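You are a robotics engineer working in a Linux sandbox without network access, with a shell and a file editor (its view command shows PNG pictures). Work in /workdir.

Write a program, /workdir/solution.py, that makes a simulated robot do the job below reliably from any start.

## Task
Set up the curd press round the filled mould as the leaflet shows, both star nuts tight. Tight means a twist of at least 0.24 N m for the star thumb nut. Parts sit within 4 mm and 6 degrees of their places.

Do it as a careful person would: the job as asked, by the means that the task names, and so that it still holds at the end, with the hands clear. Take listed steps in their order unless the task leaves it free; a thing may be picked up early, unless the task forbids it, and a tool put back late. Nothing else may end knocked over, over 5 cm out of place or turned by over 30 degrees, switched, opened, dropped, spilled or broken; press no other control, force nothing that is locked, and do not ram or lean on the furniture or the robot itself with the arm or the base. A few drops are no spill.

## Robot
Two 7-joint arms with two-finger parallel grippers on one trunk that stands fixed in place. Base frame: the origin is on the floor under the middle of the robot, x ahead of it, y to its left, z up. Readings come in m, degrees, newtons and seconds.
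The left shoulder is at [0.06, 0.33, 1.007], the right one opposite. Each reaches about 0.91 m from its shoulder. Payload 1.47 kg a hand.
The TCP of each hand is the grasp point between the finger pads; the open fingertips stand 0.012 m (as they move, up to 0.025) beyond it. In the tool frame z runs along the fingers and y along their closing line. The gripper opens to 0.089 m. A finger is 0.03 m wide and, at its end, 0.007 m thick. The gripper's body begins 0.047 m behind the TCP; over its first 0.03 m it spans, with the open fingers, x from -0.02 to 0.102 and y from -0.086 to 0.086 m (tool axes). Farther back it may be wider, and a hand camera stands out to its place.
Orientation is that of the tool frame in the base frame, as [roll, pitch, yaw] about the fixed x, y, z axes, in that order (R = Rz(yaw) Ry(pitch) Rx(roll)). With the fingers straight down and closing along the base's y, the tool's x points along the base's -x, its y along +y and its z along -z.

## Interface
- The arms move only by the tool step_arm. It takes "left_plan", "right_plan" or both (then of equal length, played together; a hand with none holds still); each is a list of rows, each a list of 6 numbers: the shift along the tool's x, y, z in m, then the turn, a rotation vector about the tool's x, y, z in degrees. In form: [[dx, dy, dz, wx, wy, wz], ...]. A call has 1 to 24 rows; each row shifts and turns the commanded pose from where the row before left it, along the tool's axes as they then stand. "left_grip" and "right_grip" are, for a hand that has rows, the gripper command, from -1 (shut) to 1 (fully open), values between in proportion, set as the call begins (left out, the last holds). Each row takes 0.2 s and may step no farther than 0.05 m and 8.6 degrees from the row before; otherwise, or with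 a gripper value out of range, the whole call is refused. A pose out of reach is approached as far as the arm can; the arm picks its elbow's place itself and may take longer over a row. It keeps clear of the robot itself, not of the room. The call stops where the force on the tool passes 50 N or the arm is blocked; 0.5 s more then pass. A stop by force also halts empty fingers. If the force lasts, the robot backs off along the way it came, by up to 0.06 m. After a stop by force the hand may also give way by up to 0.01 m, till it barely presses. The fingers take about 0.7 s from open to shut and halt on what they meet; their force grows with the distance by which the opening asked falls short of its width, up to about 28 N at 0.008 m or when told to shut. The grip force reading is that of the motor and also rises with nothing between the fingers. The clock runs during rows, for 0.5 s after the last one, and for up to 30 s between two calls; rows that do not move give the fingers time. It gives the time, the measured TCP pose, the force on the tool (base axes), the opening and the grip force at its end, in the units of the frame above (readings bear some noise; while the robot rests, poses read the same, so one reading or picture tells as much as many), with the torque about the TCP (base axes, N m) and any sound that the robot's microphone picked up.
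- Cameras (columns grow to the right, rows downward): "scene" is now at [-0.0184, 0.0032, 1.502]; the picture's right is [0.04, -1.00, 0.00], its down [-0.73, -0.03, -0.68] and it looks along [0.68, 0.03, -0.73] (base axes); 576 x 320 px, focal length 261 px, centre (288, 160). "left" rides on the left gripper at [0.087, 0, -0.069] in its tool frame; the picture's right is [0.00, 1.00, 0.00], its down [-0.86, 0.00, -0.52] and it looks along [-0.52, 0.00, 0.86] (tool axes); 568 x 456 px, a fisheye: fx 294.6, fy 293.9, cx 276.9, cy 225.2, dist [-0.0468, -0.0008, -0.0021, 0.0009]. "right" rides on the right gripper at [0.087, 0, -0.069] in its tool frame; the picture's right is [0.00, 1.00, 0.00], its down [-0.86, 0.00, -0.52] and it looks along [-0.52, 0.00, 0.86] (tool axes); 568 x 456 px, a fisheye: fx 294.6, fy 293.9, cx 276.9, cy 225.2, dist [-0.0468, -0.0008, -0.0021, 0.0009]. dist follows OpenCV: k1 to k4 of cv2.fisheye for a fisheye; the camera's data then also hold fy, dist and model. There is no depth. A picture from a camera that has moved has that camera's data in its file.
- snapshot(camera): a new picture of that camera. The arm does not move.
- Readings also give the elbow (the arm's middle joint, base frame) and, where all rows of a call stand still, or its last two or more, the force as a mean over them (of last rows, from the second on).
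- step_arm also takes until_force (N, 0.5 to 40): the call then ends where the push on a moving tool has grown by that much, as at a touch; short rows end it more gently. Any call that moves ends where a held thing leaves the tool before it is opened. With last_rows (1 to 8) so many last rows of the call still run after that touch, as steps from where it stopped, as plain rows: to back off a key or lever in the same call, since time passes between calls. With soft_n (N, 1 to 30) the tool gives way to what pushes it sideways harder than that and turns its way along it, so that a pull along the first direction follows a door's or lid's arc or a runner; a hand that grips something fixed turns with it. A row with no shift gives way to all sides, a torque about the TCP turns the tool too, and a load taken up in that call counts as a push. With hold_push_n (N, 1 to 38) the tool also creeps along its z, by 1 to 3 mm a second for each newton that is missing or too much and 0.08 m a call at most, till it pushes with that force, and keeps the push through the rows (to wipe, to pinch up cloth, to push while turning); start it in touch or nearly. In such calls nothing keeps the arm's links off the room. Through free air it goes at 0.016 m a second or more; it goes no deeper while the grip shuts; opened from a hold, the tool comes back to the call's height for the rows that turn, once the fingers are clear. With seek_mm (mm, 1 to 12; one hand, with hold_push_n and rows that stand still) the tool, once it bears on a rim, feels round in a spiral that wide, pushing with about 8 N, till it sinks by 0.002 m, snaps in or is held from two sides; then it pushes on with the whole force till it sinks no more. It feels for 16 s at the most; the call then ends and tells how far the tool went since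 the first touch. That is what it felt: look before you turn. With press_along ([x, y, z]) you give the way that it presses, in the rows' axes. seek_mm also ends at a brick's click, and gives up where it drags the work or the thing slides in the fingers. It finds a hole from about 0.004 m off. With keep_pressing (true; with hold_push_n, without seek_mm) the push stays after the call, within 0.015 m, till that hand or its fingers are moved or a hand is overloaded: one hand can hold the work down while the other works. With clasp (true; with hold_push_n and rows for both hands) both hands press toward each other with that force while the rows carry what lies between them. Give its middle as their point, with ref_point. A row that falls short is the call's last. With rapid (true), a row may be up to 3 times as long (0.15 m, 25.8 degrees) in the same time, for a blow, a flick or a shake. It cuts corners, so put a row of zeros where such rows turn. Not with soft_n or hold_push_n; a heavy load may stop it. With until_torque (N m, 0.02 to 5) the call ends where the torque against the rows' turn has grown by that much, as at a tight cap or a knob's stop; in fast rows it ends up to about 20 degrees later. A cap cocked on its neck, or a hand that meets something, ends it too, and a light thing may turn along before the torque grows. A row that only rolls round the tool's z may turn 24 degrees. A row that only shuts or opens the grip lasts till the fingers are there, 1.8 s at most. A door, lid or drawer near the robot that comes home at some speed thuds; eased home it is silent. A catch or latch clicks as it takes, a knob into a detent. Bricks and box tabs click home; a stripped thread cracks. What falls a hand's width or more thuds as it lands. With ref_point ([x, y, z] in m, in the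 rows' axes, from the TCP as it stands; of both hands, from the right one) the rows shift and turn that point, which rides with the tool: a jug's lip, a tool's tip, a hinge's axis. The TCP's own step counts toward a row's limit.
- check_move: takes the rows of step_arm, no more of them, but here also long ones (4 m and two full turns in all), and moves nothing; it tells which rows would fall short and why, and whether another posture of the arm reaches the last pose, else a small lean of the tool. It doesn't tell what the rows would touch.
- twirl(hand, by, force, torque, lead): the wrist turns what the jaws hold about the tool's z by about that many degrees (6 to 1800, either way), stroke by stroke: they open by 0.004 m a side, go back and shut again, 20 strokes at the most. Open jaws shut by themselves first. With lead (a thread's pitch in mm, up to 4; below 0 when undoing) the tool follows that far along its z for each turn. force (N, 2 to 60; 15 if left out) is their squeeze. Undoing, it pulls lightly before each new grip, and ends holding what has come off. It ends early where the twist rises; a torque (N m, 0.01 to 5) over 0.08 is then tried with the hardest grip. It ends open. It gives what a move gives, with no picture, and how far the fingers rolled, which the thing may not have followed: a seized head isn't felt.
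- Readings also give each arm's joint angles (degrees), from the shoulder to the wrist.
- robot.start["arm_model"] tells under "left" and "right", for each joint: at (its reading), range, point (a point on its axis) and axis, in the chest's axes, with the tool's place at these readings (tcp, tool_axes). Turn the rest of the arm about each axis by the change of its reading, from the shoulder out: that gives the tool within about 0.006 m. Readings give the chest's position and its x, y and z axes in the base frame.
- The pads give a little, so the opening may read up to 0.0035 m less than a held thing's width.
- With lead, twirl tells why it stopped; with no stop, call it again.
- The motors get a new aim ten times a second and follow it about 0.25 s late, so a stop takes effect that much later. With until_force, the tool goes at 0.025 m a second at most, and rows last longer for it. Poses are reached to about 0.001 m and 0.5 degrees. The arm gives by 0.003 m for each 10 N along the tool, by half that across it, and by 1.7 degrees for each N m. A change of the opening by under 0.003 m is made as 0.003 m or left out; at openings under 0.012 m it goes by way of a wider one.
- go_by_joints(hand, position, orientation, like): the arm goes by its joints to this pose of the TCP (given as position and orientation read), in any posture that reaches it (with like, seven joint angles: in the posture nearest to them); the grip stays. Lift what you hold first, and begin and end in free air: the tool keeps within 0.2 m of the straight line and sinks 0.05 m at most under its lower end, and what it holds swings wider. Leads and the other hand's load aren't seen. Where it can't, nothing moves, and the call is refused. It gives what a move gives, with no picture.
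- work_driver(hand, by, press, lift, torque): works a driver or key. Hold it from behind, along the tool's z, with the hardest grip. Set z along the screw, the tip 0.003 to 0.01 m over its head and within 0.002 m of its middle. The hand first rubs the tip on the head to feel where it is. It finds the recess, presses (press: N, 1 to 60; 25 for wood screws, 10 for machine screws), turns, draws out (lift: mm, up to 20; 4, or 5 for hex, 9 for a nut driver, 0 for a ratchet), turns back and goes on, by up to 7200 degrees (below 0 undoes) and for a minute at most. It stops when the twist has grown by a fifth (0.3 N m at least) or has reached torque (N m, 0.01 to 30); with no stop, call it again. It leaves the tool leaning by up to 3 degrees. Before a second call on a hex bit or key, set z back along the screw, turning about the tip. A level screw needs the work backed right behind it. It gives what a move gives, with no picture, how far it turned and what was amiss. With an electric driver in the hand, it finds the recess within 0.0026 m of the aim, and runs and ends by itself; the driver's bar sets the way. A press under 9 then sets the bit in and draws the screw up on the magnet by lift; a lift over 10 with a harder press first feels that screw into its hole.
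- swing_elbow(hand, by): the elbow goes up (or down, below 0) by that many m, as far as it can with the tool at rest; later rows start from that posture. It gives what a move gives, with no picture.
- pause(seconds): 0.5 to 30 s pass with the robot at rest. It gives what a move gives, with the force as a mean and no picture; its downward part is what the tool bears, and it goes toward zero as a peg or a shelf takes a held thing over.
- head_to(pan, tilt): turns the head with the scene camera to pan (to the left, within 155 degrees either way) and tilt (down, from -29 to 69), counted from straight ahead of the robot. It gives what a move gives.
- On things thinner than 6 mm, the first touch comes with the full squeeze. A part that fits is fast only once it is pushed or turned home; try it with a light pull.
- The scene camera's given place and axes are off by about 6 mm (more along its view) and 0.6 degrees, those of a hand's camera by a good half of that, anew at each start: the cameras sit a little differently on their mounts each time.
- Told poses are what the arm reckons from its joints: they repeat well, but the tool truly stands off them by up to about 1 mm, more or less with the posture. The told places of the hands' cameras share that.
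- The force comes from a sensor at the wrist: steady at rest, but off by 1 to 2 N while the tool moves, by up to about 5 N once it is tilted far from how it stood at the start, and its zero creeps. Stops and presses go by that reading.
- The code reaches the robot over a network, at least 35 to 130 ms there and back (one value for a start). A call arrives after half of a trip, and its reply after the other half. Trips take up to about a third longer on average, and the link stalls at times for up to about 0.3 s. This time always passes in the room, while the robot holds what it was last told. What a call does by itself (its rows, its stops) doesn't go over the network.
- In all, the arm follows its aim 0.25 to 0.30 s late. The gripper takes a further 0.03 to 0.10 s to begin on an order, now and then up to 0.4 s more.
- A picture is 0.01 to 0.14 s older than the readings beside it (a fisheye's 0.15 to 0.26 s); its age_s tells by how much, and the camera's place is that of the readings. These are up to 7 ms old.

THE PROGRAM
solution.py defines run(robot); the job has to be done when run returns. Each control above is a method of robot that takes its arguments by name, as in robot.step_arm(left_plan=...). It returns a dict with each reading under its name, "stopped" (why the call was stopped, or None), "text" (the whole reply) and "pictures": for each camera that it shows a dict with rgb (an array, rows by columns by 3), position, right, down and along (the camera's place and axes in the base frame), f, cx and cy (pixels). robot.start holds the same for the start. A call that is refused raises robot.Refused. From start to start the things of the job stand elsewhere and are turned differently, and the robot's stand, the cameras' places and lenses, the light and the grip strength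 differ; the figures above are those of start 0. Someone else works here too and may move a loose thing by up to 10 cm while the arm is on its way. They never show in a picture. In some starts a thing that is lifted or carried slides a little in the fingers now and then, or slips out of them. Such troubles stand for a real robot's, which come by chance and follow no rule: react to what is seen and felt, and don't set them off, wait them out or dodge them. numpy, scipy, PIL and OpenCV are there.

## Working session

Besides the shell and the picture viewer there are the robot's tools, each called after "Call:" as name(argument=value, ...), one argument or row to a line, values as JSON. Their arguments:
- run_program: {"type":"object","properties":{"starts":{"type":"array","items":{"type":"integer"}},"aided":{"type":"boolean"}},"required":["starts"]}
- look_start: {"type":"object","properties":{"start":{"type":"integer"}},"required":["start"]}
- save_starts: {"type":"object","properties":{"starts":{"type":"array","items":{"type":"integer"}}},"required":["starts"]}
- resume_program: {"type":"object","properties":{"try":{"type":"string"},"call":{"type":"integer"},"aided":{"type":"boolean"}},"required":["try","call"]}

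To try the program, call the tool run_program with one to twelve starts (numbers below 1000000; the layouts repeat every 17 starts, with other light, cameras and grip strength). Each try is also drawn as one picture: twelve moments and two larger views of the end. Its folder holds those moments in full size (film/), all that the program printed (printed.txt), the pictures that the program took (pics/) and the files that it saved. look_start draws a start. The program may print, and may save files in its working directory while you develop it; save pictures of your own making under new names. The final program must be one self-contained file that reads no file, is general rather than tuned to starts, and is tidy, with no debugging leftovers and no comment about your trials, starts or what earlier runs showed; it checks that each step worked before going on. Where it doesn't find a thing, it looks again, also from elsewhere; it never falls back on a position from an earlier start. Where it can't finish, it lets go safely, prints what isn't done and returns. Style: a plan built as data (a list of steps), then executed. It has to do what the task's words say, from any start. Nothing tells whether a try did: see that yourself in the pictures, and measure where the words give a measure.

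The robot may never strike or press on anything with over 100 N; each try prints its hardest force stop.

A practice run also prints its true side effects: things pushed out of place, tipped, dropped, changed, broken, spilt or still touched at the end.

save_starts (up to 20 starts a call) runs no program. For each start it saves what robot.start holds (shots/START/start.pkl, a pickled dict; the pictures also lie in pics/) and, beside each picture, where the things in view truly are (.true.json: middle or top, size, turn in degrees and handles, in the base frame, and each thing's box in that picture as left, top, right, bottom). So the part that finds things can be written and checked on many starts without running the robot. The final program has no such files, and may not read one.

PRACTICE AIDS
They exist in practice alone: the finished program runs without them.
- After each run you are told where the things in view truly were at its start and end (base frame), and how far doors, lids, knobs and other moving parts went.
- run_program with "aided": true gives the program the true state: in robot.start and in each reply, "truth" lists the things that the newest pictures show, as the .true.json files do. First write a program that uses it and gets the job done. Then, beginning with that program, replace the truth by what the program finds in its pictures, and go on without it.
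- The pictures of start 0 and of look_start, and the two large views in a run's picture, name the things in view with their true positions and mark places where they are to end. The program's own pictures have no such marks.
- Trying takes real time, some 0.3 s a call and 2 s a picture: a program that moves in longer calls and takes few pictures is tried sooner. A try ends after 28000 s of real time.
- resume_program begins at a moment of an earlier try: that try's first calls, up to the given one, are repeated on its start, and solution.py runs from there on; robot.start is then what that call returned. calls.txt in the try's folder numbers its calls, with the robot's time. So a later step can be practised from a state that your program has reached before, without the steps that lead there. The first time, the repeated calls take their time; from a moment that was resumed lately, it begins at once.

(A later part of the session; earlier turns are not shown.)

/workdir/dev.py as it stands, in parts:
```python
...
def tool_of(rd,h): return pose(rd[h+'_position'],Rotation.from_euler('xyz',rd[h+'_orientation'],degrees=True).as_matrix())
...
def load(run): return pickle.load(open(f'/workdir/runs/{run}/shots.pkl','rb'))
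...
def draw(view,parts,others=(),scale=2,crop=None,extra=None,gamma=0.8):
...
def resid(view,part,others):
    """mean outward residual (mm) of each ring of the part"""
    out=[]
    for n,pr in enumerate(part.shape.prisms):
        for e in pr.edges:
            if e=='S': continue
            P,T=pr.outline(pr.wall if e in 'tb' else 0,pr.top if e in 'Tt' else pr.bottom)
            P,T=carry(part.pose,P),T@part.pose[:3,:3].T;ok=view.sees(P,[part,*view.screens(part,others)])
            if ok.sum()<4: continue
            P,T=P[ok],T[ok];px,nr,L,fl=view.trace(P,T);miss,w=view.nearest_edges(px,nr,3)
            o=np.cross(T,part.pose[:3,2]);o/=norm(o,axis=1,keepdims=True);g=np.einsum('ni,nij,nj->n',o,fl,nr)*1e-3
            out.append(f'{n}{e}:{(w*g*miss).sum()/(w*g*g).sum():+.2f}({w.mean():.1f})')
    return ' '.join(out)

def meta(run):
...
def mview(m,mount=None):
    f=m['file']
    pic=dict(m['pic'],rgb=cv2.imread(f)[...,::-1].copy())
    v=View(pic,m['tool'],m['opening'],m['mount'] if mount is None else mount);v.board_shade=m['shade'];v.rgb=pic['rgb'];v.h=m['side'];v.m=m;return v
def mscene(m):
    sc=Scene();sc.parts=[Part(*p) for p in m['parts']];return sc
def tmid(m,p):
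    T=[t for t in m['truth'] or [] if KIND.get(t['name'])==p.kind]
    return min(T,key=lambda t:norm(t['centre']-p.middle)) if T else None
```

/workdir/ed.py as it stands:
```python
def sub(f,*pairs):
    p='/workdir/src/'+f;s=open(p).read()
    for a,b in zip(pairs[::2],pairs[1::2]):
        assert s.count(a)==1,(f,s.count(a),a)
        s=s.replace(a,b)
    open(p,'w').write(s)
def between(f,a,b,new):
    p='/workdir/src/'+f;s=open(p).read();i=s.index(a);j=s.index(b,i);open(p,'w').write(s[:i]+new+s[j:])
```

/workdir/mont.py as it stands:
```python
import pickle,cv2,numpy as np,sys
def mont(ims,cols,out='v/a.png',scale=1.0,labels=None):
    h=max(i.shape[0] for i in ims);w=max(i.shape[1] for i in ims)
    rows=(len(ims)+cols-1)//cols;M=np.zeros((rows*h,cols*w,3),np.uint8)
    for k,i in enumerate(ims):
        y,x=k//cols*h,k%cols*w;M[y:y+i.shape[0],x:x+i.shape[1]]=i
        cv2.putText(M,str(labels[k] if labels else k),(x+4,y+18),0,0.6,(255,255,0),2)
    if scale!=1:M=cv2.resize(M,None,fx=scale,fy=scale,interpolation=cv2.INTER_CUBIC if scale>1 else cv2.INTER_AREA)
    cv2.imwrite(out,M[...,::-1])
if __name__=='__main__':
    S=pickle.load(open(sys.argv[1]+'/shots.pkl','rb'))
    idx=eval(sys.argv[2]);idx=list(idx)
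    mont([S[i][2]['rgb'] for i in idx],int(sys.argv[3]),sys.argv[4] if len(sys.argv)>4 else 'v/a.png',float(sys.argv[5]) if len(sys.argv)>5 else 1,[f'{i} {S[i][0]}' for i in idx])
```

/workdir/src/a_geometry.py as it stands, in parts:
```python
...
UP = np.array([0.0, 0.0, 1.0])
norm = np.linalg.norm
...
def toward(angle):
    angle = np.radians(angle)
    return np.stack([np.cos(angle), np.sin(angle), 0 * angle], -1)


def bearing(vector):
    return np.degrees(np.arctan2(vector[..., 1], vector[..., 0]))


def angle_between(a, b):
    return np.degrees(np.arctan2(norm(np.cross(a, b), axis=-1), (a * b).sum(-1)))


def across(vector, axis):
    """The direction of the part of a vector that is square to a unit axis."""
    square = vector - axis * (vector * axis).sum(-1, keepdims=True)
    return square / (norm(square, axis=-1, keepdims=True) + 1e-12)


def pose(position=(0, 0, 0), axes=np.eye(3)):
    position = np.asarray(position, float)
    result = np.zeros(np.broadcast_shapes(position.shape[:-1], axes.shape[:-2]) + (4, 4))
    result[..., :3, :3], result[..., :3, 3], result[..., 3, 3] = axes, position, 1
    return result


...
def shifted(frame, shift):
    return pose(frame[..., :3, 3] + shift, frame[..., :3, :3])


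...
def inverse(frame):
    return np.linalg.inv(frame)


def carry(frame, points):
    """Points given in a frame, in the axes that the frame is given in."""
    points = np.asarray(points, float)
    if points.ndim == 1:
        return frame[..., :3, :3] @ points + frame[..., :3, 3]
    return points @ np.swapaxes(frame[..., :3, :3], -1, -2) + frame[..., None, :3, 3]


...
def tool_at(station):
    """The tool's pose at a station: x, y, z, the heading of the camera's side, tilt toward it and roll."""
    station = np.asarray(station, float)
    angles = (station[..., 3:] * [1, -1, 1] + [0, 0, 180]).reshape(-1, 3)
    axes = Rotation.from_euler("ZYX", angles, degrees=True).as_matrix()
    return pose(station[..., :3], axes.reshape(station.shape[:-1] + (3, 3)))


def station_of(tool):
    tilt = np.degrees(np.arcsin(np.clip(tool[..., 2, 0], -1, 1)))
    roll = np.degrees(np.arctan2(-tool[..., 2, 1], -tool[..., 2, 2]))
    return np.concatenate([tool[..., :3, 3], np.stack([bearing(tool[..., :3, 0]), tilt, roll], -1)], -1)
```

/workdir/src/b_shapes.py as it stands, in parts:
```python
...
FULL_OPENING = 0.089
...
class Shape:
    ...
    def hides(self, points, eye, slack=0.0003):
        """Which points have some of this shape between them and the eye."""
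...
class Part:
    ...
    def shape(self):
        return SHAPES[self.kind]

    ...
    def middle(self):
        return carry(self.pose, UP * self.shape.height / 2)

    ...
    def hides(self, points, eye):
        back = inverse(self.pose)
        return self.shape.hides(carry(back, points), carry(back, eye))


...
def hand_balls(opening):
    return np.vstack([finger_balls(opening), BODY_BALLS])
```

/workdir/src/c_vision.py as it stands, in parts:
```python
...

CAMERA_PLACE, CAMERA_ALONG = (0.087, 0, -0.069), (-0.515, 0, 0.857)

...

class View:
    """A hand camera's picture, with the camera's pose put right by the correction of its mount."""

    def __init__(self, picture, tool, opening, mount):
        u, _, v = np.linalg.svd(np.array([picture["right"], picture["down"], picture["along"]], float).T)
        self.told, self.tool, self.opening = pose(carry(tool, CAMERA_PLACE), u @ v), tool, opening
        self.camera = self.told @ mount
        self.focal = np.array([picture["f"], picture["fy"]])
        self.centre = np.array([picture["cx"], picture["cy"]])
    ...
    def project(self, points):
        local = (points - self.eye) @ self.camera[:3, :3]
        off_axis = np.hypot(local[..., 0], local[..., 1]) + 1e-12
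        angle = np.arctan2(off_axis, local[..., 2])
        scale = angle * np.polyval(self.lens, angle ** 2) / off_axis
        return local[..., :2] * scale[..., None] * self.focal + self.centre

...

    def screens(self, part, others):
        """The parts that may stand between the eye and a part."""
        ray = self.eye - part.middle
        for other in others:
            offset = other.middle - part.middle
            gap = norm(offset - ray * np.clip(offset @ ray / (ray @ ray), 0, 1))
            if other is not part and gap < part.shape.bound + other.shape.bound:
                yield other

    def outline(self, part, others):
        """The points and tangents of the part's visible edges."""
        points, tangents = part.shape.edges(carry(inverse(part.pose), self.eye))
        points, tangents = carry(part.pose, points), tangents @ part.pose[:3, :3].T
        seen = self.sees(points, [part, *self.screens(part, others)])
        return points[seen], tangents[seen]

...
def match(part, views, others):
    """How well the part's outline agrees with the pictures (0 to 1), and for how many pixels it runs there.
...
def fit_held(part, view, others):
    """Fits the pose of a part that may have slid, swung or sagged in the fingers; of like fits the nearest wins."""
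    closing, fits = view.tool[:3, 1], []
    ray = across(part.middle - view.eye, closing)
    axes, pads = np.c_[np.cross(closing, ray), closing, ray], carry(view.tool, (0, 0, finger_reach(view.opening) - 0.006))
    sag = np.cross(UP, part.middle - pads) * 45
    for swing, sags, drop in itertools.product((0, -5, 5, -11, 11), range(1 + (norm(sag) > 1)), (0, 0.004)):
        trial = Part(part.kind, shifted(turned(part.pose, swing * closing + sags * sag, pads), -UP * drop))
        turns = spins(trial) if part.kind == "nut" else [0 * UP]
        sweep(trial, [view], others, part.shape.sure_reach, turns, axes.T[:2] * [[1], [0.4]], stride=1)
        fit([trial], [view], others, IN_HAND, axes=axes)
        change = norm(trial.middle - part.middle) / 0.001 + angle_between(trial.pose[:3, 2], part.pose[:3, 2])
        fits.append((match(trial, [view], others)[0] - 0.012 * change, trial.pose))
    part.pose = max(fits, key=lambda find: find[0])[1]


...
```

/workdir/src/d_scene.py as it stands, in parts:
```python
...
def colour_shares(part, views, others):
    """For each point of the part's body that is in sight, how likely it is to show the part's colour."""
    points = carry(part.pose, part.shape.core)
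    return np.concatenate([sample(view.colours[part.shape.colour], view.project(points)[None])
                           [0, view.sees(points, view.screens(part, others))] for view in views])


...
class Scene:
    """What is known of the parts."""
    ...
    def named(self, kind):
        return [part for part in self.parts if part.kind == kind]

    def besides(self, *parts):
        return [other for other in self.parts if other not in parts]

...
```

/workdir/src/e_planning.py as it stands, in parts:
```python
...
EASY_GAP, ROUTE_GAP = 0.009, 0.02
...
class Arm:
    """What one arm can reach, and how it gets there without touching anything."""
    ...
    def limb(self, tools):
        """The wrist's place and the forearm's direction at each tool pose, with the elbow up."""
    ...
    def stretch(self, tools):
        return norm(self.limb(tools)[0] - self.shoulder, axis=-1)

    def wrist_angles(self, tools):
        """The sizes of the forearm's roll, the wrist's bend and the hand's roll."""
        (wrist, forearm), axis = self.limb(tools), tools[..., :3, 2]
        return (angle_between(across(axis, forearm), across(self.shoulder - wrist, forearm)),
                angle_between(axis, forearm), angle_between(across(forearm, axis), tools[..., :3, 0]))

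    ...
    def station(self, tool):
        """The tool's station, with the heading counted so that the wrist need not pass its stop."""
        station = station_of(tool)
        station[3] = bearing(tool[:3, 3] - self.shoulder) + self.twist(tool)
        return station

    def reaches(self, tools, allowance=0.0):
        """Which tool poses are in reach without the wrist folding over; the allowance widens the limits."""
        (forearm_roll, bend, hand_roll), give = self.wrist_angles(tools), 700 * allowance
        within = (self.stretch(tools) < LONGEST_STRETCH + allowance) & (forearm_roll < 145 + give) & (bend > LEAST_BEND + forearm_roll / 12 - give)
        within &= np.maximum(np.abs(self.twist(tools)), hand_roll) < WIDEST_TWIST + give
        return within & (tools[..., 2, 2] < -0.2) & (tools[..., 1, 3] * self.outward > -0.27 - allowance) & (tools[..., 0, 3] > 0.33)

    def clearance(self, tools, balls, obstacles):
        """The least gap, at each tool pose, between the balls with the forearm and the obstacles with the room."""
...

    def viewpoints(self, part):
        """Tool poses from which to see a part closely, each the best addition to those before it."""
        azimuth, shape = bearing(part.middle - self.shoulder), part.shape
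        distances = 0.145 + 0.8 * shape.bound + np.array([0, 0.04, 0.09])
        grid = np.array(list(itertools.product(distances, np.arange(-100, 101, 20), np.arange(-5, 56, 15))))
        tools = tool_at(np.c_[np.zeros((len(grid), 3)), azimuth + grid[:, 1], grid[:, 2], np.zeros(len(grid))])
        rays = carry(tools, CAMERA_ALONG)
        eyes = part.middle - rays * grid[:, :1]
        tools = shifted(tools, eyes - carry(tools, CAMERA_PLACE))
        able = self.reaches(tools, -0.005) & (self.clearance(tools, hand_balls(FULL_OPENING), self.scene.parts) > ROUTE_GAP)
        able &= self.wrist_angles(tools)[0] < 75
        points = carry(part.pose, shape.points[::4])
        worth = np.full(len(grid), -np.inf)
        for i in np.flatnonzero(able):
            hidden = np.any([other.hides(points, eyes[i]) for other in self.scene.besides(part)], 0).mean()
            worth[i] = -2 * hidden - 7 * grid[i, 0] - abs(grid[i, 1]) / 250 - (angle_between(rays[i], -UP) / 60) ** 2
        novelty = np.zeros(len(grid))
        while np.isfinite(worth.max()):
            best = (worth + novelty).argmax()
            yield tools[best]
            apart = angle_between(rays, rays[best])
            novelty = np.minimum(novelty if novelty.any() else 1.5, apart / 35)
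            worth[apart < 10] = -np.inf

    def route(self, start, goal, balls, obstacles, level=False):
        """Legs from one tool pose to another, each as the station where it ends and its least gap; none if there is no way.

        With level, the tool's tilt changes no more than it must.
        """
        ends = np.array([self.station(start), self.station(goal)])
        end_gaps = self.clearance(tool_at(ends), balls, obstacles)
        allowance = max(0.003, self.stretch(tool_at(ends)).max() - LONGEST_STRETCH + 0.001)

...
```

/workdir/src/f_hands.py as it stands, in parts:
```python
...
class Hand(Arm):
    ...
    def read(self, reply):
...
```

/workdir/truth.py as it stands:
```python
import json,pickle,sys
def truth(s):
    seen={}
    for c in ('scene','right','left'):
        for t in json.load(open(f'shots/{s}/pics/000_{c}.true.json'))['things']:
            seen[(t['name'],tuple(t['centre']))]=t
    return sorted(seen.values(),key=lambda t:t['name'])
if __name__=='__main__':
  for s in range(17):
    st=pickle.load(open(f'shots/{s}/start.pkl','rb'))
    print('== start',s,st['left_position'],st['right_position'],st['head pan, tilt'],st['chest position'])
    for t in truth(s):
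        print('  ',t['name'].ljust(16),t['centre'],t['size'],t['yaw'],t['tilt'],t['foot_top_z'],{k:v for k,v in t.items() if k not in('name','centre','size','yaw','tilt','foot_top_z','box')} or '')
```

View /workdir/v/a.png

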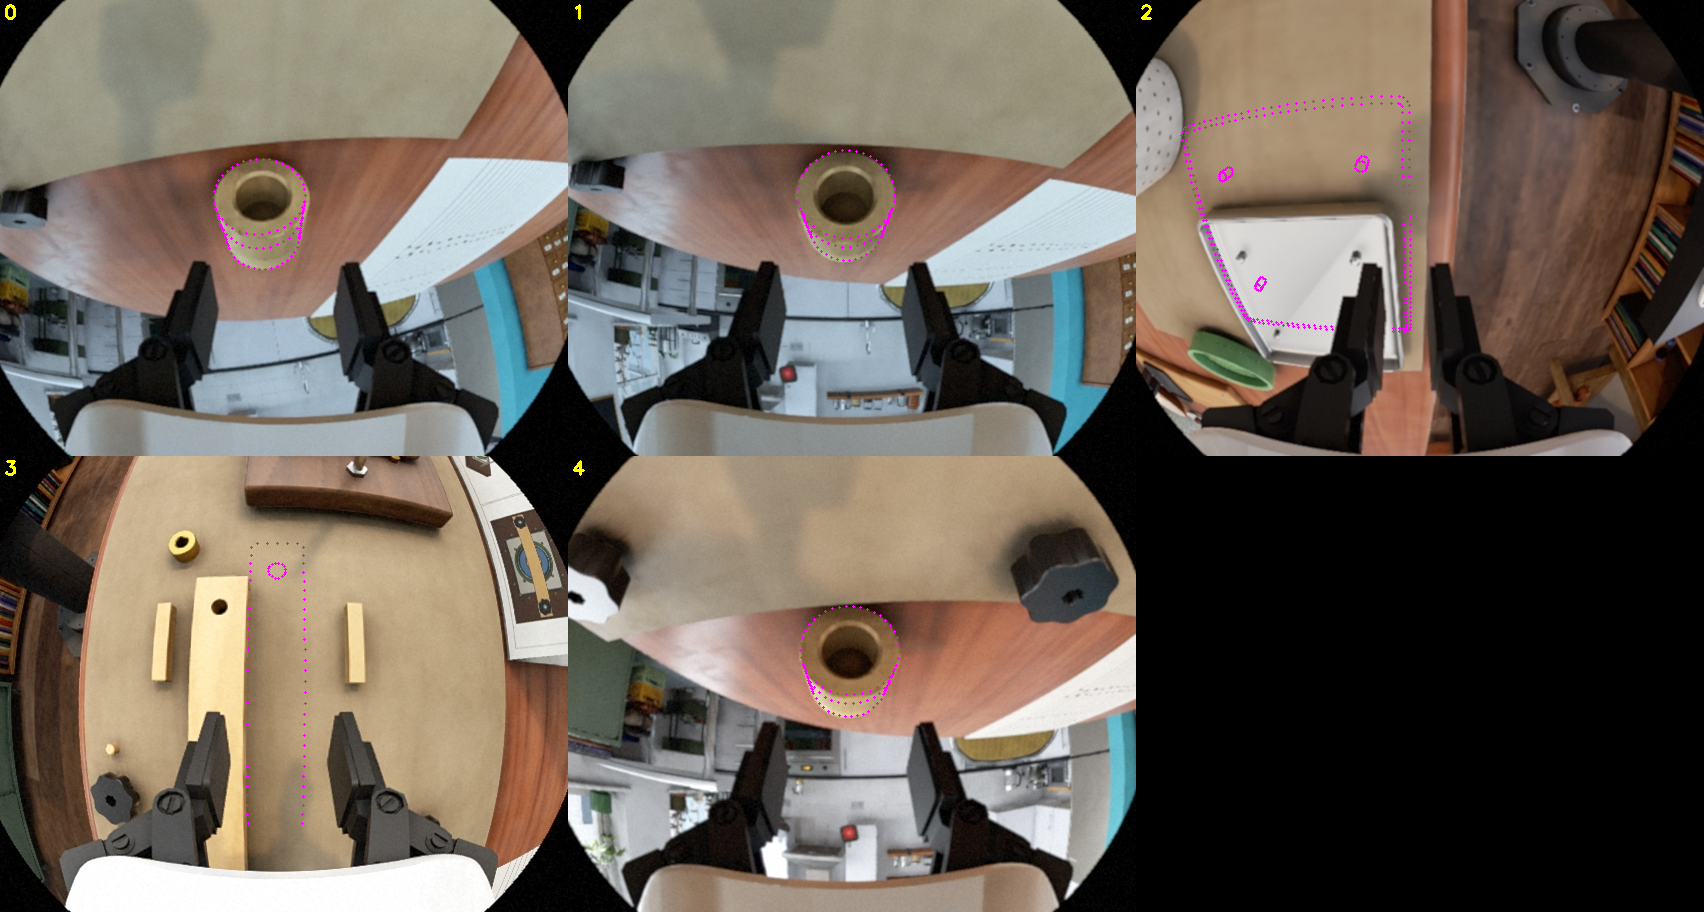

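```bash
cd /workdir && ./lg 021_start11 "== 2" 32; ./lg 021_start9 "== 2" 16;  cat > q.py <<'E'
from dev import *
ims=[]
M=meta('021_start11')
for m in M:
    if m['held'] is None: continue
    v=mview(m);sc=mscene(m);p=sc.parts[m['held']]
    if p.kind!='tray': continue
    fit_held(p,v,sc.besides(p));ims.append(draw(v,[p],scale=1));print(m['n'],p.tilt,tmid(m,p)['tilt'],match(p,[v],sc.parts))
mont(ims[:9],3)
E
OMP_NUM_THREADS=1 python3 q.py
```

```text
 33 43.0 == 2 put the tray between the base's pins
 48 76.5 examined 3 tray [0.6046 0.174 0.7686] t0@0 y89.8 [[0.4 1. 0.4] t0 y-90.0] like 0.73
 48 76.5 take right [0.546 0.174 0.793 89.85 10. -0.] -> [0.582 -0.048 0.821 84.965 10. -0.] fall 0
 63 105.8 held tray [0.604 0.173 0.8104] t2@33 y89.7 [[1. 2. 0.6] t2 y-90.0] w 0.0033 d [-1.7 -0.8 3.3] [1.2 -0.8 0.2] m 0.78
 68 117.1 held tray [0.6401 -0.053 0.8268] t1@89 y85.6 [[-1.1 4. -13.8] t11 y-94.0] w 0.0036 d [-0.7 -0.2 -0.6] [0.1 -0.4 -0.4] m 0.37
 70 121.4 stop r [0.5822 -0.0481 0.8298] F [-0.1, -0.1, -1.3] T [-0.04, 0.04, -0.03] w 0.0033 force
 71 122.5 stop r [0.5823 -0.0482 0.8293] F [-0.4, -0.5, -0.3] T [0.0, 0.02, 0.0] w 0.0027 force
 74 124.9 held tray [0.6396 -0.0533 0.8257] t0@-57 y85.0 [[-0.6 4.3 -13.7] t12 y-94.0] w 0.0036 d [0.3 -0. 0.4] [0. 0.3 0.] m 0.38
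 79 131.8 stop r [0.5814 -0.0491 0.8267] F [0.4, 0.3, -0.1] T [-0.1, 0.04, 0.01] w 0.0027 force
 80 132.9 stop r [0.5814 -0.0492 0.8267] F [0.3, 0.2, -0.1] T [-0.06, 0.02, 0.01] w 0.0027 force
 83 135.5 held tray [0.6386 -0.0556 0.8244] t0@141 y85.0 [[-1.6 3.6 -15.4] t12 y-94.0] w 0.0036 d [-0.3 0.1 -0.4] [-0.5 -0.1 -0.2] m 0.37
 86 140.2 stop r [0.5817 -0.048 0.8326] F [0.2, 0.0, -1.5] T [-0.02, 0.06, 0.0] w 0.0033 force
 87 141.4 stop r [0.5823 -0.0485 0.8307] F [-0.2, 0.0, -1.0] T [-0.08, 0.04, 0.0] w 0.0027 force
 88 152.3 stop r [0.5811 -0.0506 0.8266] F [-0.4, 0.1, 1.3] T [0.0, 0.03, 0.06] w 0.0033 it sank and bears again, or is held from two sides
 89 153.7 TROUBLE the tray would not go home
 94 167.5 stop r [0.544 0.1713 0.7995] F [0.5, 0.5, -0.1] T [0.0, 0.03, 0.01] w 0.0027 force
 94 167.5 release tray [0.6019 0.1701 0.7729] t0@161 y90.0 [[35.1 -222.1 36.1] t12 y-94.0] rel [220.4 58.3 6.8]
 110 193.5 examined 3 tray [0.6032 0.1699 0.7686] t0@0 y89.5 [[-0.2 2.1 0.4] t0 y-90.0] like 0.76
 110 193.5 take right [0.545 0.17 0.793 89.481 10. -0.] -> [0.581 -0.05 0.819 84.594 10. -0.] fall 0
 123 221.4 stop r [0.5447 0.1698 0.8309] F [0.1, 0.4, -0.2] T [-0.04, 0.02, 0.01] w 0.0 the held thing left the tool
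 124 222.9 TROUBLE the tray slipped out of the fingers
 138 244.4 examined 3 tray [0.6002 0.1706 0.7686] t0@0 y89.7 [[-0.2 2.4 0.4] t0 y-90.0] like 0.78
 138 244.4 take right [0.542 0.17 0.793 89.674 10. -0.] -> [0.581 -0.05 0.819 84.594 10. -0.] fall 0
 151 270.4 held tray [0.5992 0.1715 0.812] t1@49 y89.8 [[0.8 1.5 0.] t1 y-90.0] w 0.0033 d [0.1 -0.4 0.3] [0.7 -1.1 0.1] m 0.74
 157 279.8 held tray [0.6397 -0.0546 0.8203] t0@-109 y85.2 [[0.3 2.6 3.7] t1 y-95.0] w 0.0033 d [-0.9 0.2 3.5] [0.1 0.3 -0.4] m 0.81
 162 287.2 stop r [0.5813 -0.0498 0.8211] F [0.5, 0.0, -1.5] T [-0.03, 0.09, 0.0] w 0.0033 force
 162 287.2 release tray [0.6397 -0.0551 0.7937] t0@-148 y84.1 [[0.3 3.1 30.3] t1 y-95.0] rel [-0.4 -0.4 28.]
 173 301.2 review tray [0.6403 -0.0514 0.7966] t1@27 y83.9 [[-0.3 -1.6 0.4] t0 y-96.0] rel [1.4 -0.4 30.8]
 173 301.2 == 3 put the draining stand in the tray
 189 323.7 examined 3 stand [0.7169 0.2874 0.772] t0@0 [[1.1 1.6 0.] t0] like 0.84
 189 323.7 take left [0.708 0.241 0.797 -10.009 10. -0.] -> [0.613 -0.09 0.827 -35.298 10. -0.] fall 0
 204 351.8 held stand [0.7183 0.2862 0.8167] t1@-34 [[0.7 1.8 0.3] t0] w 0.0081 d [0.9 0.7 0.7] [0.4 -0.7 0.1] m 0.86
 33 43.3 == 2 put the tray between the base's pins
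 46 73.2 examined 3 tray [0.5753 0.1825 0.7686] t0@0 y-1.4 [[-0.3 0.5 0.4] t0 y-1.0] like 0.81
 46 73.2 take left [0.576 0.241 0.793 -1.435 10. -0.] -> [0.683 -0.023 0.821 -14.024 10. -0.] fall 0
 58 91.0 held tray [0.5752 0.1818 0.8098] t1@42 y-1.1 [[-0.2 0.2 2.2] t1 y-1.0] w 0.0032 d [-0.8 0.4 3.3] [-0.4 -0.4 -0.2] m 0.79
 60 96.0 TROUBLE the left hand was stopped: the arm fell short
 63 105.2 release tray [0.5997 0.1194 0.7653] t0@-36 y-90.1 [[-24.7 62.6 46.7] t1 y-1.0] rel [116.3 -176.7 -3.3]
 80 128.1 examined 3 tray [0.5993 0.1185 0.7686] t0@0 y89.6 [[-0.3 0.5 0.4] t0 y-90.0] like 0.81
 80 128.1 take right [0.541 0.118 0.793 89.628 10. -0.] -> [0.683 -0.023 0.821 -14.024 10. -0.] fall 0
 93 156.6 held tray [0.5979 0.1181 0.8094] t1@177 y89.4 [[0.1 1.9 1.6] t2 y-90.0] w 0.0032 d [-1.8 -0.4 2.7] [-1.3 -0.1 -0.1] m 0.82
 98 168.3 held tray [0.6707 -0.0802 0.8277] t0@-122 y-13.5 [[1.3 -0.8 2.3] t3 y166.0] w 0.0032 d [0.6 0.8 0.8] [0.2 0. -0.6] m 0.82
 103 175.6 stop r [0.6843 -0.024 0.8262] F [-0.1, 0.1, -0.8] T [-0.01, 0.01, 0.01] w 0.0032 force
 103 175.6 release tray [0.6702 -0.0802 0.7968] t0@36 y-13.7 [[1.8 -0.8 33.2] t3 y166.0] rel [-0.5 0.1 29.4]
 115 191.3 review tray [0.6715 -0.0826 0.7974] t1@97 y-13.8 [[-0.5 1.6 -0.4] t0 y166.0] rel [-2.1 1.8 30.]
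 115 191.3 == 3 put the draining stand in the tray
 129 212.5 examined 3 stand [0.7281 0.2108 0.772] t0@0 [[-0.1 -0.8 0.] t0] like 0.81
 129 212.5 take left [0.719 0.257 0.801 10.003 10. -0.] -> [0.674 -0.035 0.832 -3.83 10. -0.] fall 0
63 3.252013151923161 2 (np.float64(0.7337807059453388), np.float64(1350.1909033350357))
68 0.5346012155194053 11 (np.float64(0.3715629859092143), np.float64(1337.6278403529425))
74 0.1338433707679648 12 (np.float64(0.3275757098749633), np.float64(1313.4776928674266))
83 0.656841056399904 12 (np.float64(0.35983674030055207), np.float64(1327.9660380149662))
151 0.8243943178783661 1 (np.float64(0.7247109985442982), np.float64(1323.2580688193289))
157 0.7472616554230181 1 (np.float64(0.7555265704612065), np.float64(1350.0350000724457))
```

View /workdir/v/a.png

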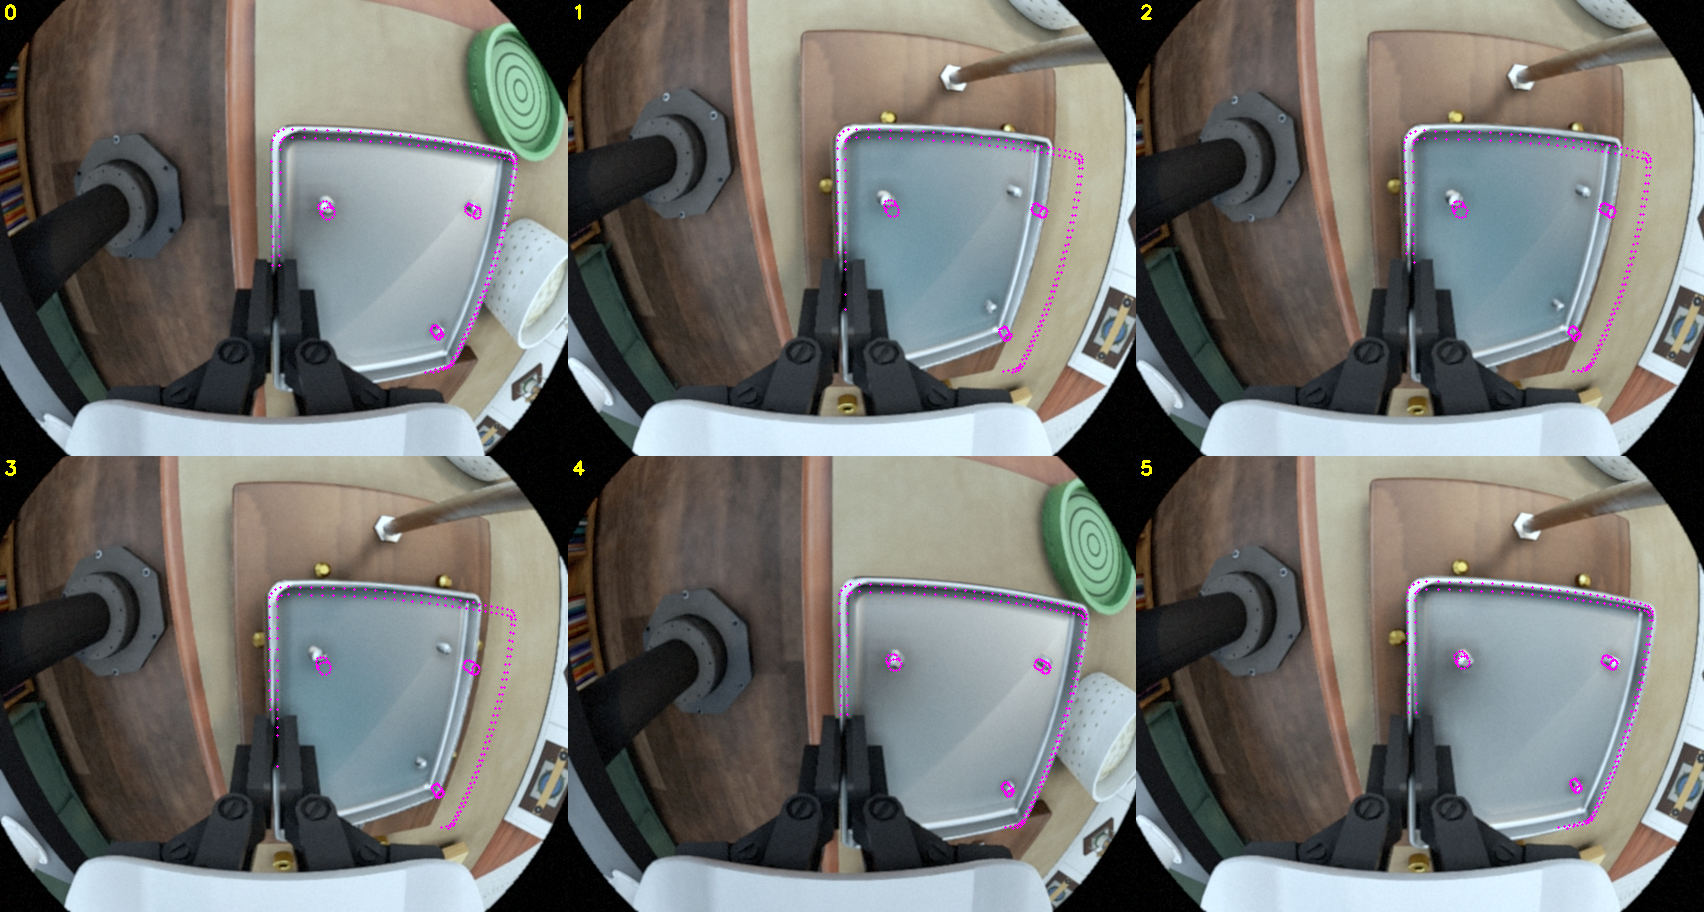

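```bash
cd /workdir && grep -h -A1 "left the tool" runs/02*/log.txt | cut -c1-120 | grep -v "^--"; python3 - <<'E'
from ed import *
# viewpoints
between('e_planning.py','    def viewpoints(self, part):','    def route(','''    def viewpoints(self, part):
        """Tool poses from which to see a part closely, each the best addition to those before it."""
        distances = 0.145 + 0.8 * part.shape.bound + np.array([0, 0.04, 0.09])
        glances = np.array([-33, 0, 33]) * (1 - 4 * part.shape.bound)
        grid = itertools.product(distances, range(-60, 61, 30), (5, 20, 35, 50), glances, (0, 0.7 * glances[2]))
        distance, swerve, tilt, aside, ahead = np.transpose(list(grid))
        tools = tool_at(np.c_[np.zeros((len(tilt), 3)), bearing(part.middle - self.shoulder) + swerve, tilt, 0 * tilt])
        looks = Rotation.from_euler("XY", np.c_[0 * tilt, ahead - CAMERA_DIP], degrees=True).apply(toward(90 - aside)[:, [2, 0, 1]])
        rays = np.einsum("nij,nj->ni", tools[:, :3, :3], looks)
        eyes = part.middle - rays * distance[:, None]
        tools = shifted(tools, eyes - carry(tools, CAMERA_PLACE))
        able = self.reaches(tools, -0.005) & (self.wrist_angles(tools)[0] < 70)
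        able[able] = self.clearance(tools[able], hand_balls(FULL_OPENING), self.scene.parts) > ROUTE_GAP + 0.005
        worth = np.abs(rays @ part.pose[:3, 2]) - 7 * distance - np.abs(swerve) / 150 - ((tilt - 20) / 50) ** 2 - np.hypot(aside, ahead) / 300
        worth[~able] = -np.inf
        points = carry(part.pose, part.shape.points[::4])
        for i in np.flatnonzero(able):
            hidden = [other.hides(points, eyes[i]) for other in screens(part, eyes[i], self.scene.parts[1:])]
            worth[i] -= 2 * np.any(hidden, 0).mean()
        novelty = np.zeros(len(worth))
        while np.isfinite(worth.max()):
            best = (worth + novelty).argmax()
            yield tools[best]
            apart = angle_between(rays, rays[best])
            novelty = np.minimum(novelty if novelty.any() else 1.3, apart / 30)
            worth[apart < 10] = -np.inf

''')
sub('c_vision.py','CAMERA_PLACE, CAMERA_ALONG = (0.087, 0, -0.069), (-0.515, 0, 0.857)','CAMERA_PLACE, CAMERA_DIP = (0.087, 0, -0.069), 31',
'''    def screens(self, part, others):
        """The parts that may stand between the eye and a part."""
        ray = self.eye - part.middle
        for other in others:
            offset = other.middle - part.middle
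            gap = norm(offset - ray * np.clip(offset @ ray / (ray @ ray), 0, 1))
            if other is not part and gap < part.shape.bound + other.shape.bound:
                yield other

''','',
'''class View:''','''def screens(part, eye, others):
    """The parts that may stand between an eye and a part."""
    ray = eye - part.middle
    for other in others:
        offset = other.middle - part.middle
        gap = norm(offset - ray * np.clip(offset @ ray / (ray @ ray), 0, 1))
        if other is not part and gap < part.shape.bound + other.shape.bound:
            yield other


class View:''','*self.screens(part, others)]','*screens(part, self.eye, others)]',
'''    for swing, sags, drop in itertools.product((0, -5, 5, -11, 11), range(1 + (norm(sag) > 1)), (0, 0.004)):
''','''    for swing, sags, drop in itertools.product((0, -5, 5, -11, 11), range(1 + 5 * (norm(sag) > 1.5)), (0, 0.004)):
''')
sub('d_scene.py','view.screens(part, others))] for','screens(part, view.eye, others))] for')
sub('e_planning.py','''Rotation.from_euler("XY", np.c_[0 * tilt, ahead - CAMERA_DIP], degrees=True).apply(toward(90 - aside)[:, [2, 0, 1]])''',
'''Rotation.from_euler("xy", np.c_[aside, ahead - CAMERA_DIP], degrees=True).apply(UP)''')
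E
sed -i 's/view.screens(part,others)/screens(part,view.eye,others)/' dev.py
cat > q.py <<'E'
from dev import *
for run,kind in (('021_start7','stand'),('021_start11','block'),('021_start2','collar'),('021_start16','bar'),('021_start4','nut')):
    M=meta(run);m=M[-1];sc=mscene(m);p=sc.named(kind)[-1] if kind!='collar' else sc.named(kind)[0];print(run,kind,p.middle,p.tilt)
    for s in('left','right'):
        t0=time.time();a=Arm(s,sc);T=list(a.viewpoints(p));print(s,len(T),round(time.time()-t0,1))
        prev=tool_at([0.38, 0.52 * a.outward, 1.09, 0, 0, 0])
        for t in T[:4]:
            ray=p.middle-carry(t,CAMERA_PLACE);v=mview(m);v.camera=t@inverse(v.tool)@v.camera
            print('  ',station_of(t).round(2),(ray/norm(ray)).round(2),norm(ray).round(2),v.project(p.middle).round(),len(a.route(prev,t,hand_balls(FULL_OPENING),sc.parts)));prev=t
E
OMP_NUM_THREADS=1 python3 q.py
```

```text
 123  221.4    stop r [0.5447 0.1698 0.8309] F [0.1, 0.4, -0.2] T [-0.04, 0.02, 0.01] w 0.0 row 7 (right hand): the held
 124  222.9 TROUBLE the tray slipped out of the fingers
 256  441.9    stop l [0.7503 0.1452 0.8617] F [-0.1, -0.1, 0.0] T [0.05, 0.01, -0.01] w 0.0495 row 8 (left hand): the h
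 257  443.4 TROUBLE the mould slipped out of the fingers
 389  605.1    stop r [ 0.6638 -0.2289  0.8983] F [-0.3, 0.2, 0.0] T [-0.07, -0.05, -0.04] w 0.0 row 3 (right hand): the
 390  606.6 TROUBLE the bar slipped out of the fingers
 114  182.2    stop l [0.723  0.3417 0.9077] F [-0.2, 0.3, 0.5] T [-0.05, 0.0, -0.01] w 0.0 row 4 (left hand): the held 
 115  184.0 TROUBLE the stand slipped out of the fingers
 712 1172.0    stop r [ 0.5767 -0.2353  0.9246] F [1.4, -0.4, 0.1] T [0.04, 0.16, 0.07] w 0.0 row 4 (right hand): the he
 713 1173.6 TROUBLE the collar slipped out of the fingers
 301  485.2    stop r [ 0.6387 -0.2277  0.8435] F [0.4, -0.5, 0.3] T [0.07, 0.08, 0.02] w 0.0 row 8 (right hand): the he
 302  486.9 TROUBLE the bar slipped out of the fingers
 925 1534.3    stop l [0.5396 0.3389 1.0448] F [-0.2, 0.1, -0.4] T [0.0, -0.04, -0.01] w 0.0 row 24 (left hand): the hel
 926 1536.0 END cpu 122
 228  363.2    stop r [ 0.7195 -0.4049  0.8356] F [0.0, 0.0, 0.5] T [-0.01, 0.02, 0.0] w 0.0 row 7 (right hand): the hel
 229  364.7 TROUBLE the follower slipped out of the fingers
021_start7 stand [0.8043 0.3801 0.7607] 0.48078772963104704
left 17 0.0
   [ 0.78  0.38  0.85  3.85 20.   -0.  ] [-0.19 -0.01 -0.98] 0.19 [279. 220.] 2
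   [ 0.7   0.37  0.83  3.85 35.   -0.  ] [ 0.38  0.03 -0.92] 0.19 [280. 126.] 0
   [ 0.72  0.46  0.83  3.85 20.   -0.  ] [ 0.15 -0.43 -0.89] 0.19 [415. 134.] 0
   [  0.74   0.32   0.83 -26.15  20.    -0.  ] [ 0.04  0.47 -0.88] 0.19 [144. 220.] 3
right 0 0.0
021_start11 block [ 0.761  -0.507   0.7697] 91.19542919335257
left 0 0.0
right 22 0.0
   [  0.71  -0.58   0.82 -14.17  20.    -0.  ] [-0.04  0.51 -0.86] 0.17 [131. 222.] 2
   [  0.7   -0.41   0.82 -14.17  20.    -0.  ] [ 0.02 -0.51 -0.86] 0.17 [427. 131.] 3
   [  0.75  -0.51   0.84 -14.17   5.    -0.  ] [-0.43  0.11 -0.9 ] 0.17 [277. 223.] 3
   [  0.64  -0.51   0.82 -44.17  20.    -0.  ] [ 0.44  0.25 -0.86] 0.17 [129. 130.] 3
021_start2 collar [ 0.5494 -0.0447  0.7685] 9.630014054886914
left 26 0.1
   [ 0.46 -0.03  0.83 -7.44 20.   -0.  ] [ 0.19 -0.02 -0.98] 0.15 [274. 117.] 2
   [  0.48  -0.09   0.81 -37.44   5.    -0.  ] [ 0.02  0.64 -0.77] 0.15 [117. 228.] 1
   [ 0.49  0.02  0.8  22.56 20.   -0.  ] [ 0.05 -0.54 -0.84] 0.15 [432. 227.] 3
   [  0.44  -0.07   0.82 -37.44   5.    -0.  ] [ 0.27  0.45 -0.85] 0.15 [114. 130.] 3
right 27 0.1
   [ 0.45 -0.01  0.82 30.24  5.   -0.  ] [ 0.21 -0.48 -0.85] 0.15 [434. 129.] 2
   [ 0.5  -0.13  0.86 60.24 20.   -0.  ] [ 0.1   0.17 -0.98] 0.19 [274. 116.] 3
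   [ 0.47 -0.12  0.82 90.24  5.   -0.  ] [ 0.52 -0.06 -0.85] 0.15 [434. 129.] 1
   [  0.49  -0.1    0.81 -29.76   5.    -0.  ] [-0.07  0.64 -0.77] 0.15 [117. 228.] 2
021_start16 bar [ 0.7327 -0.0994  0.9053] 5.086619833125163
left 11 0.1
   [  0.69  -0.07   1.04 -32.55  35.    -0.  ] [ 0.06 -0.04 -1.  ] 0.24 [278. 221.] 1
   [  0.69   0.01   1.02 -32.55  35.    -0.  ] [ 0.06 -0.39 -0.92] 0.24 [365. 162.] 1
   [  0.61  -0.11   1.02 -32.55  35.    -0.  ] [ 0.38  0.11 -0.92] 0.24 [190. 161.] 1
   [  0.65  -0.05   1.03 -32.55  35.    -0.  ] [ 0.23 -0.15 -0.96] 0.24 [278. 160.] 1
right 15 0.2
   [ 0.67 -0.12  1.05 18.92 20.   -0.  ] [ 0.02  0.01 -1.  ] 0.24 [278. 160.] 1
   [ 0.7  -0.04  1.04 18.92 20.   -0.  ] [-0.08 -0.34 -0.94] 0.24 [365. 221.] 1
   [ 0.62 -0.06  1.02 18.92 35.   -0.  ] [ 0.34 -0.19 -0.92] 0.24 [365. 162.] 1
   [ 0.74 -0.17  1.04 18.92 20.   -0.  ] [-0.27  0.22 -0.94] 0.24 [190. 220.] 1
021_start4 nut [0.7852 0.0548 0.9392] 0.9628729356280631
left 23 0.1
   [  0.75   0.07   0.99 -20.78  35.    -0.  ] [ 0.07 -0.02 -1.  ] 0.16 [267. 224.] 1
   [  0.73  -0.01   0.98 -20.78  20.    -0.  ] [ 0.02  0.53 -0.85] 0.16 [114. 225.] 1
   [  0.78   0.14   0.98 -20.78  20.    -0.  ] [-0.33 -0.41 -0.85] 0.16 [423. 222.] 1
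   [  0.67   0.07   0.98 -50.78  20.    -0.  ] [ 0.49  0.2  -0.85] 0.16 [111. 129.] 1
right 16 0.1
   [ 0.71  0.01  1.   27.95 20.   -0.  ] [ 0.16  0.08 -0.98] 0.16 [266. 115.] 1
   [ 0.71  0.11  0.97 27.95 35.   -0.  ] [ 0.29 -0.42 -0.86] 0.16 [423. 222.] 1
   [ 0.75 -0.06  0.98 27.95 20.   -0.  ] [-0.1   0.52 -0.85] 0.16 [111. 129.] 1
   [ 0.69 -0.02  0.96 -2.05 35.   -0.  ] [ 0.39  0.49 -0.78] 0.16 [111. 129.] 1
```

```bash
cd /workdir && cat > q.py <<'E'
from dev import *
M=meta('021_start7');m=M[-1];sc=mscene(m);p=sc.named('stand')[0];a=Arm('left',sc);T=list(a.viewpoints(p))
S=np.linspace(a.station(T[0]),a.station(T[1]),8);t=tool_at(S)
print(a.reaches(t,.003),a.stretch(t),a.wrist_angles(t),a.clearance(t,hand_balls(FULL_OPENING),sc.parts))
print(a.route(T[0],T[1],hand_balls(FULL_OPENING),sc.parts))
t=shifted(T[1],np.outer(np.arange(0,.2,.025),UP));print(a.reaches(t,.003),a.stretch(t),a.wrist_angles(t))
print([(q.kind,q.middle.round(2)) for q in sc.parts])
E
OMP_NUM_THREADS=1 python3 q.py
```

```text
[ True  True  True  True False False False  True] [0.5693 0.5497 0.5305 0.5116 0.493  0.475  0.4574 0.568 ] (array([0., 0., 0., 0., 0., 0., 0., 0.]), array([35.781 , 29.7928, 24.0505, 18.4739, 13.0094,  7.6178,  2.269 , 22.3308]), array([0., 0., 0., 0., 0., 0., 0., 0.])) [0.0269 0.04   0.04   0.04   0.04   0.04   0.04   0.04  ]
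[]
[ True False False False False False  True  True] [0.568  0.4398 0.4406 0.4429 0.4465 0.4515 0.4578 0.4654] (array([0., 0., 0., 0., 0., 0., 0., 0.]), array([22.3308,  0.1344,  3.4692,  6.9226, 10.4754, 14.1102, 17.8124, 21.5707]), array([0., 0., 0., 0., 0., 0., 0., 0.]))
[('board', array([ 0.7 , -0.02,  0.76])), ('base', array([ 0.69, -0.04,  0.85])), ('bar', array([ 0.66, -0.23,  0.78])), ('mould', array([0.75, 0.2 , 0.79])), ('follower', array([ 0.75, -0.31,  0.78])), ('stand', array([0.8 , 0.38, 0.76])), ('block', array([ 0.74, -0.41,  0.78])), ('nut', array([ 0.63, -0.34,  0.77])), ('nut', array([ 0.69, -0.42,  0.76])), ('collar', array([ 0.55, -0.32,  0.77])), ('collar', array([ 0.58, -0.42,  0.76])), ('tray', array([ 0.69, -0.04,  0.79]))]
```

```bash
cd /workdir && cat q2.py; python3 - <<'E'
import pickle,glob,numpy as np
exec(open('/workdir/dev.py').read())
# real joint angles against the limb model
out=[]
sc=Scene();A={s:Arm(s,sc) for s in('left','right')}
for f in glob.glob('/workdir/runs/021*/calls.pkl'):
    for n,k,kw,rep in pickle.load(open(f,'rb')):
        if k!='step_arm':continue
        s='left' if 'left_plan' in kw else 'right';t=tool_of(rep,s);a=A[s]
        w,fa=a.limb(t);ok=(carry(t,(0,0,-.2466))-w)@across(fa,t[:3,2])/.076
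        out.append((ok,*a.wrist_angles(t),*station_of(t),*rep[s+'_joint angles'][4:6]))
out=np.array(out);print(len(out),(out[:,0]<0).sum(),(out[:,0]<.5).sum(),(out[:,0]<.9).sum())
bad=out[out[:,0]<.7];print(np.unique(bad.round(1),axis=0)[::3].round(1))
E
```

```text
from dev import *
import os
def scene_of(s):
    return [Part(k,p) for k,p in pickle.load(open(f'/workdir/cal/scene{s}.pkl','rb'))]
class R: Refused=KeyError
def job_of(s):
    R.start=pickle.load(open(f'shots/{s}/start.pkl','rb'));j=Job(R);j.scene.parts+=scene_of(s);return j
if __name__=='__main__':
  for s in map(int,sys.argv[1:]):
    j=job_of(s);sc=j.scene;out=[];t0=time.time()
    for _,f,*a in PLAN:
        if not a: continue
        seat=a[0];k=seat.kind;goal=j.place_of(seat);p=min((p for p in sc.loose if p.kind==k),key=lambda p:p.tilt)
        nv=lambda:max(len(list(itertools.islice(h.viewpoints(p),5))) for h in j.hands)
        n0=nv();best=plan_transfer(j.hands,p,goal,seat.hover,sc.besides(p))
        a=best and best.arm
        p.pose=goal;p.seated=True;sc.parts.remove(p);sc.parts.append(p);n1=nv()
        out.append((f'{k[:3]} {a.side[0]} t{station_of(best.take)[4]:.0f}/{station_of(best.leave)[4]:.0f}' if best else k.upper()+' NONE')+(f' v{n0}{n1}' if n0+n1<10 else ''))
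    for n in sc.named('nut'):
        h,st=j.plan_stroke(n);out.append(f'{h.side[0]} {len(st)-1} t{station_of(st[0])[4]:.0f}')
    print(s,'|'.join(out),round(time.time()-t0),len(list(j.free_spots(p))),flush=True)
3025 0 0 21
[]
```

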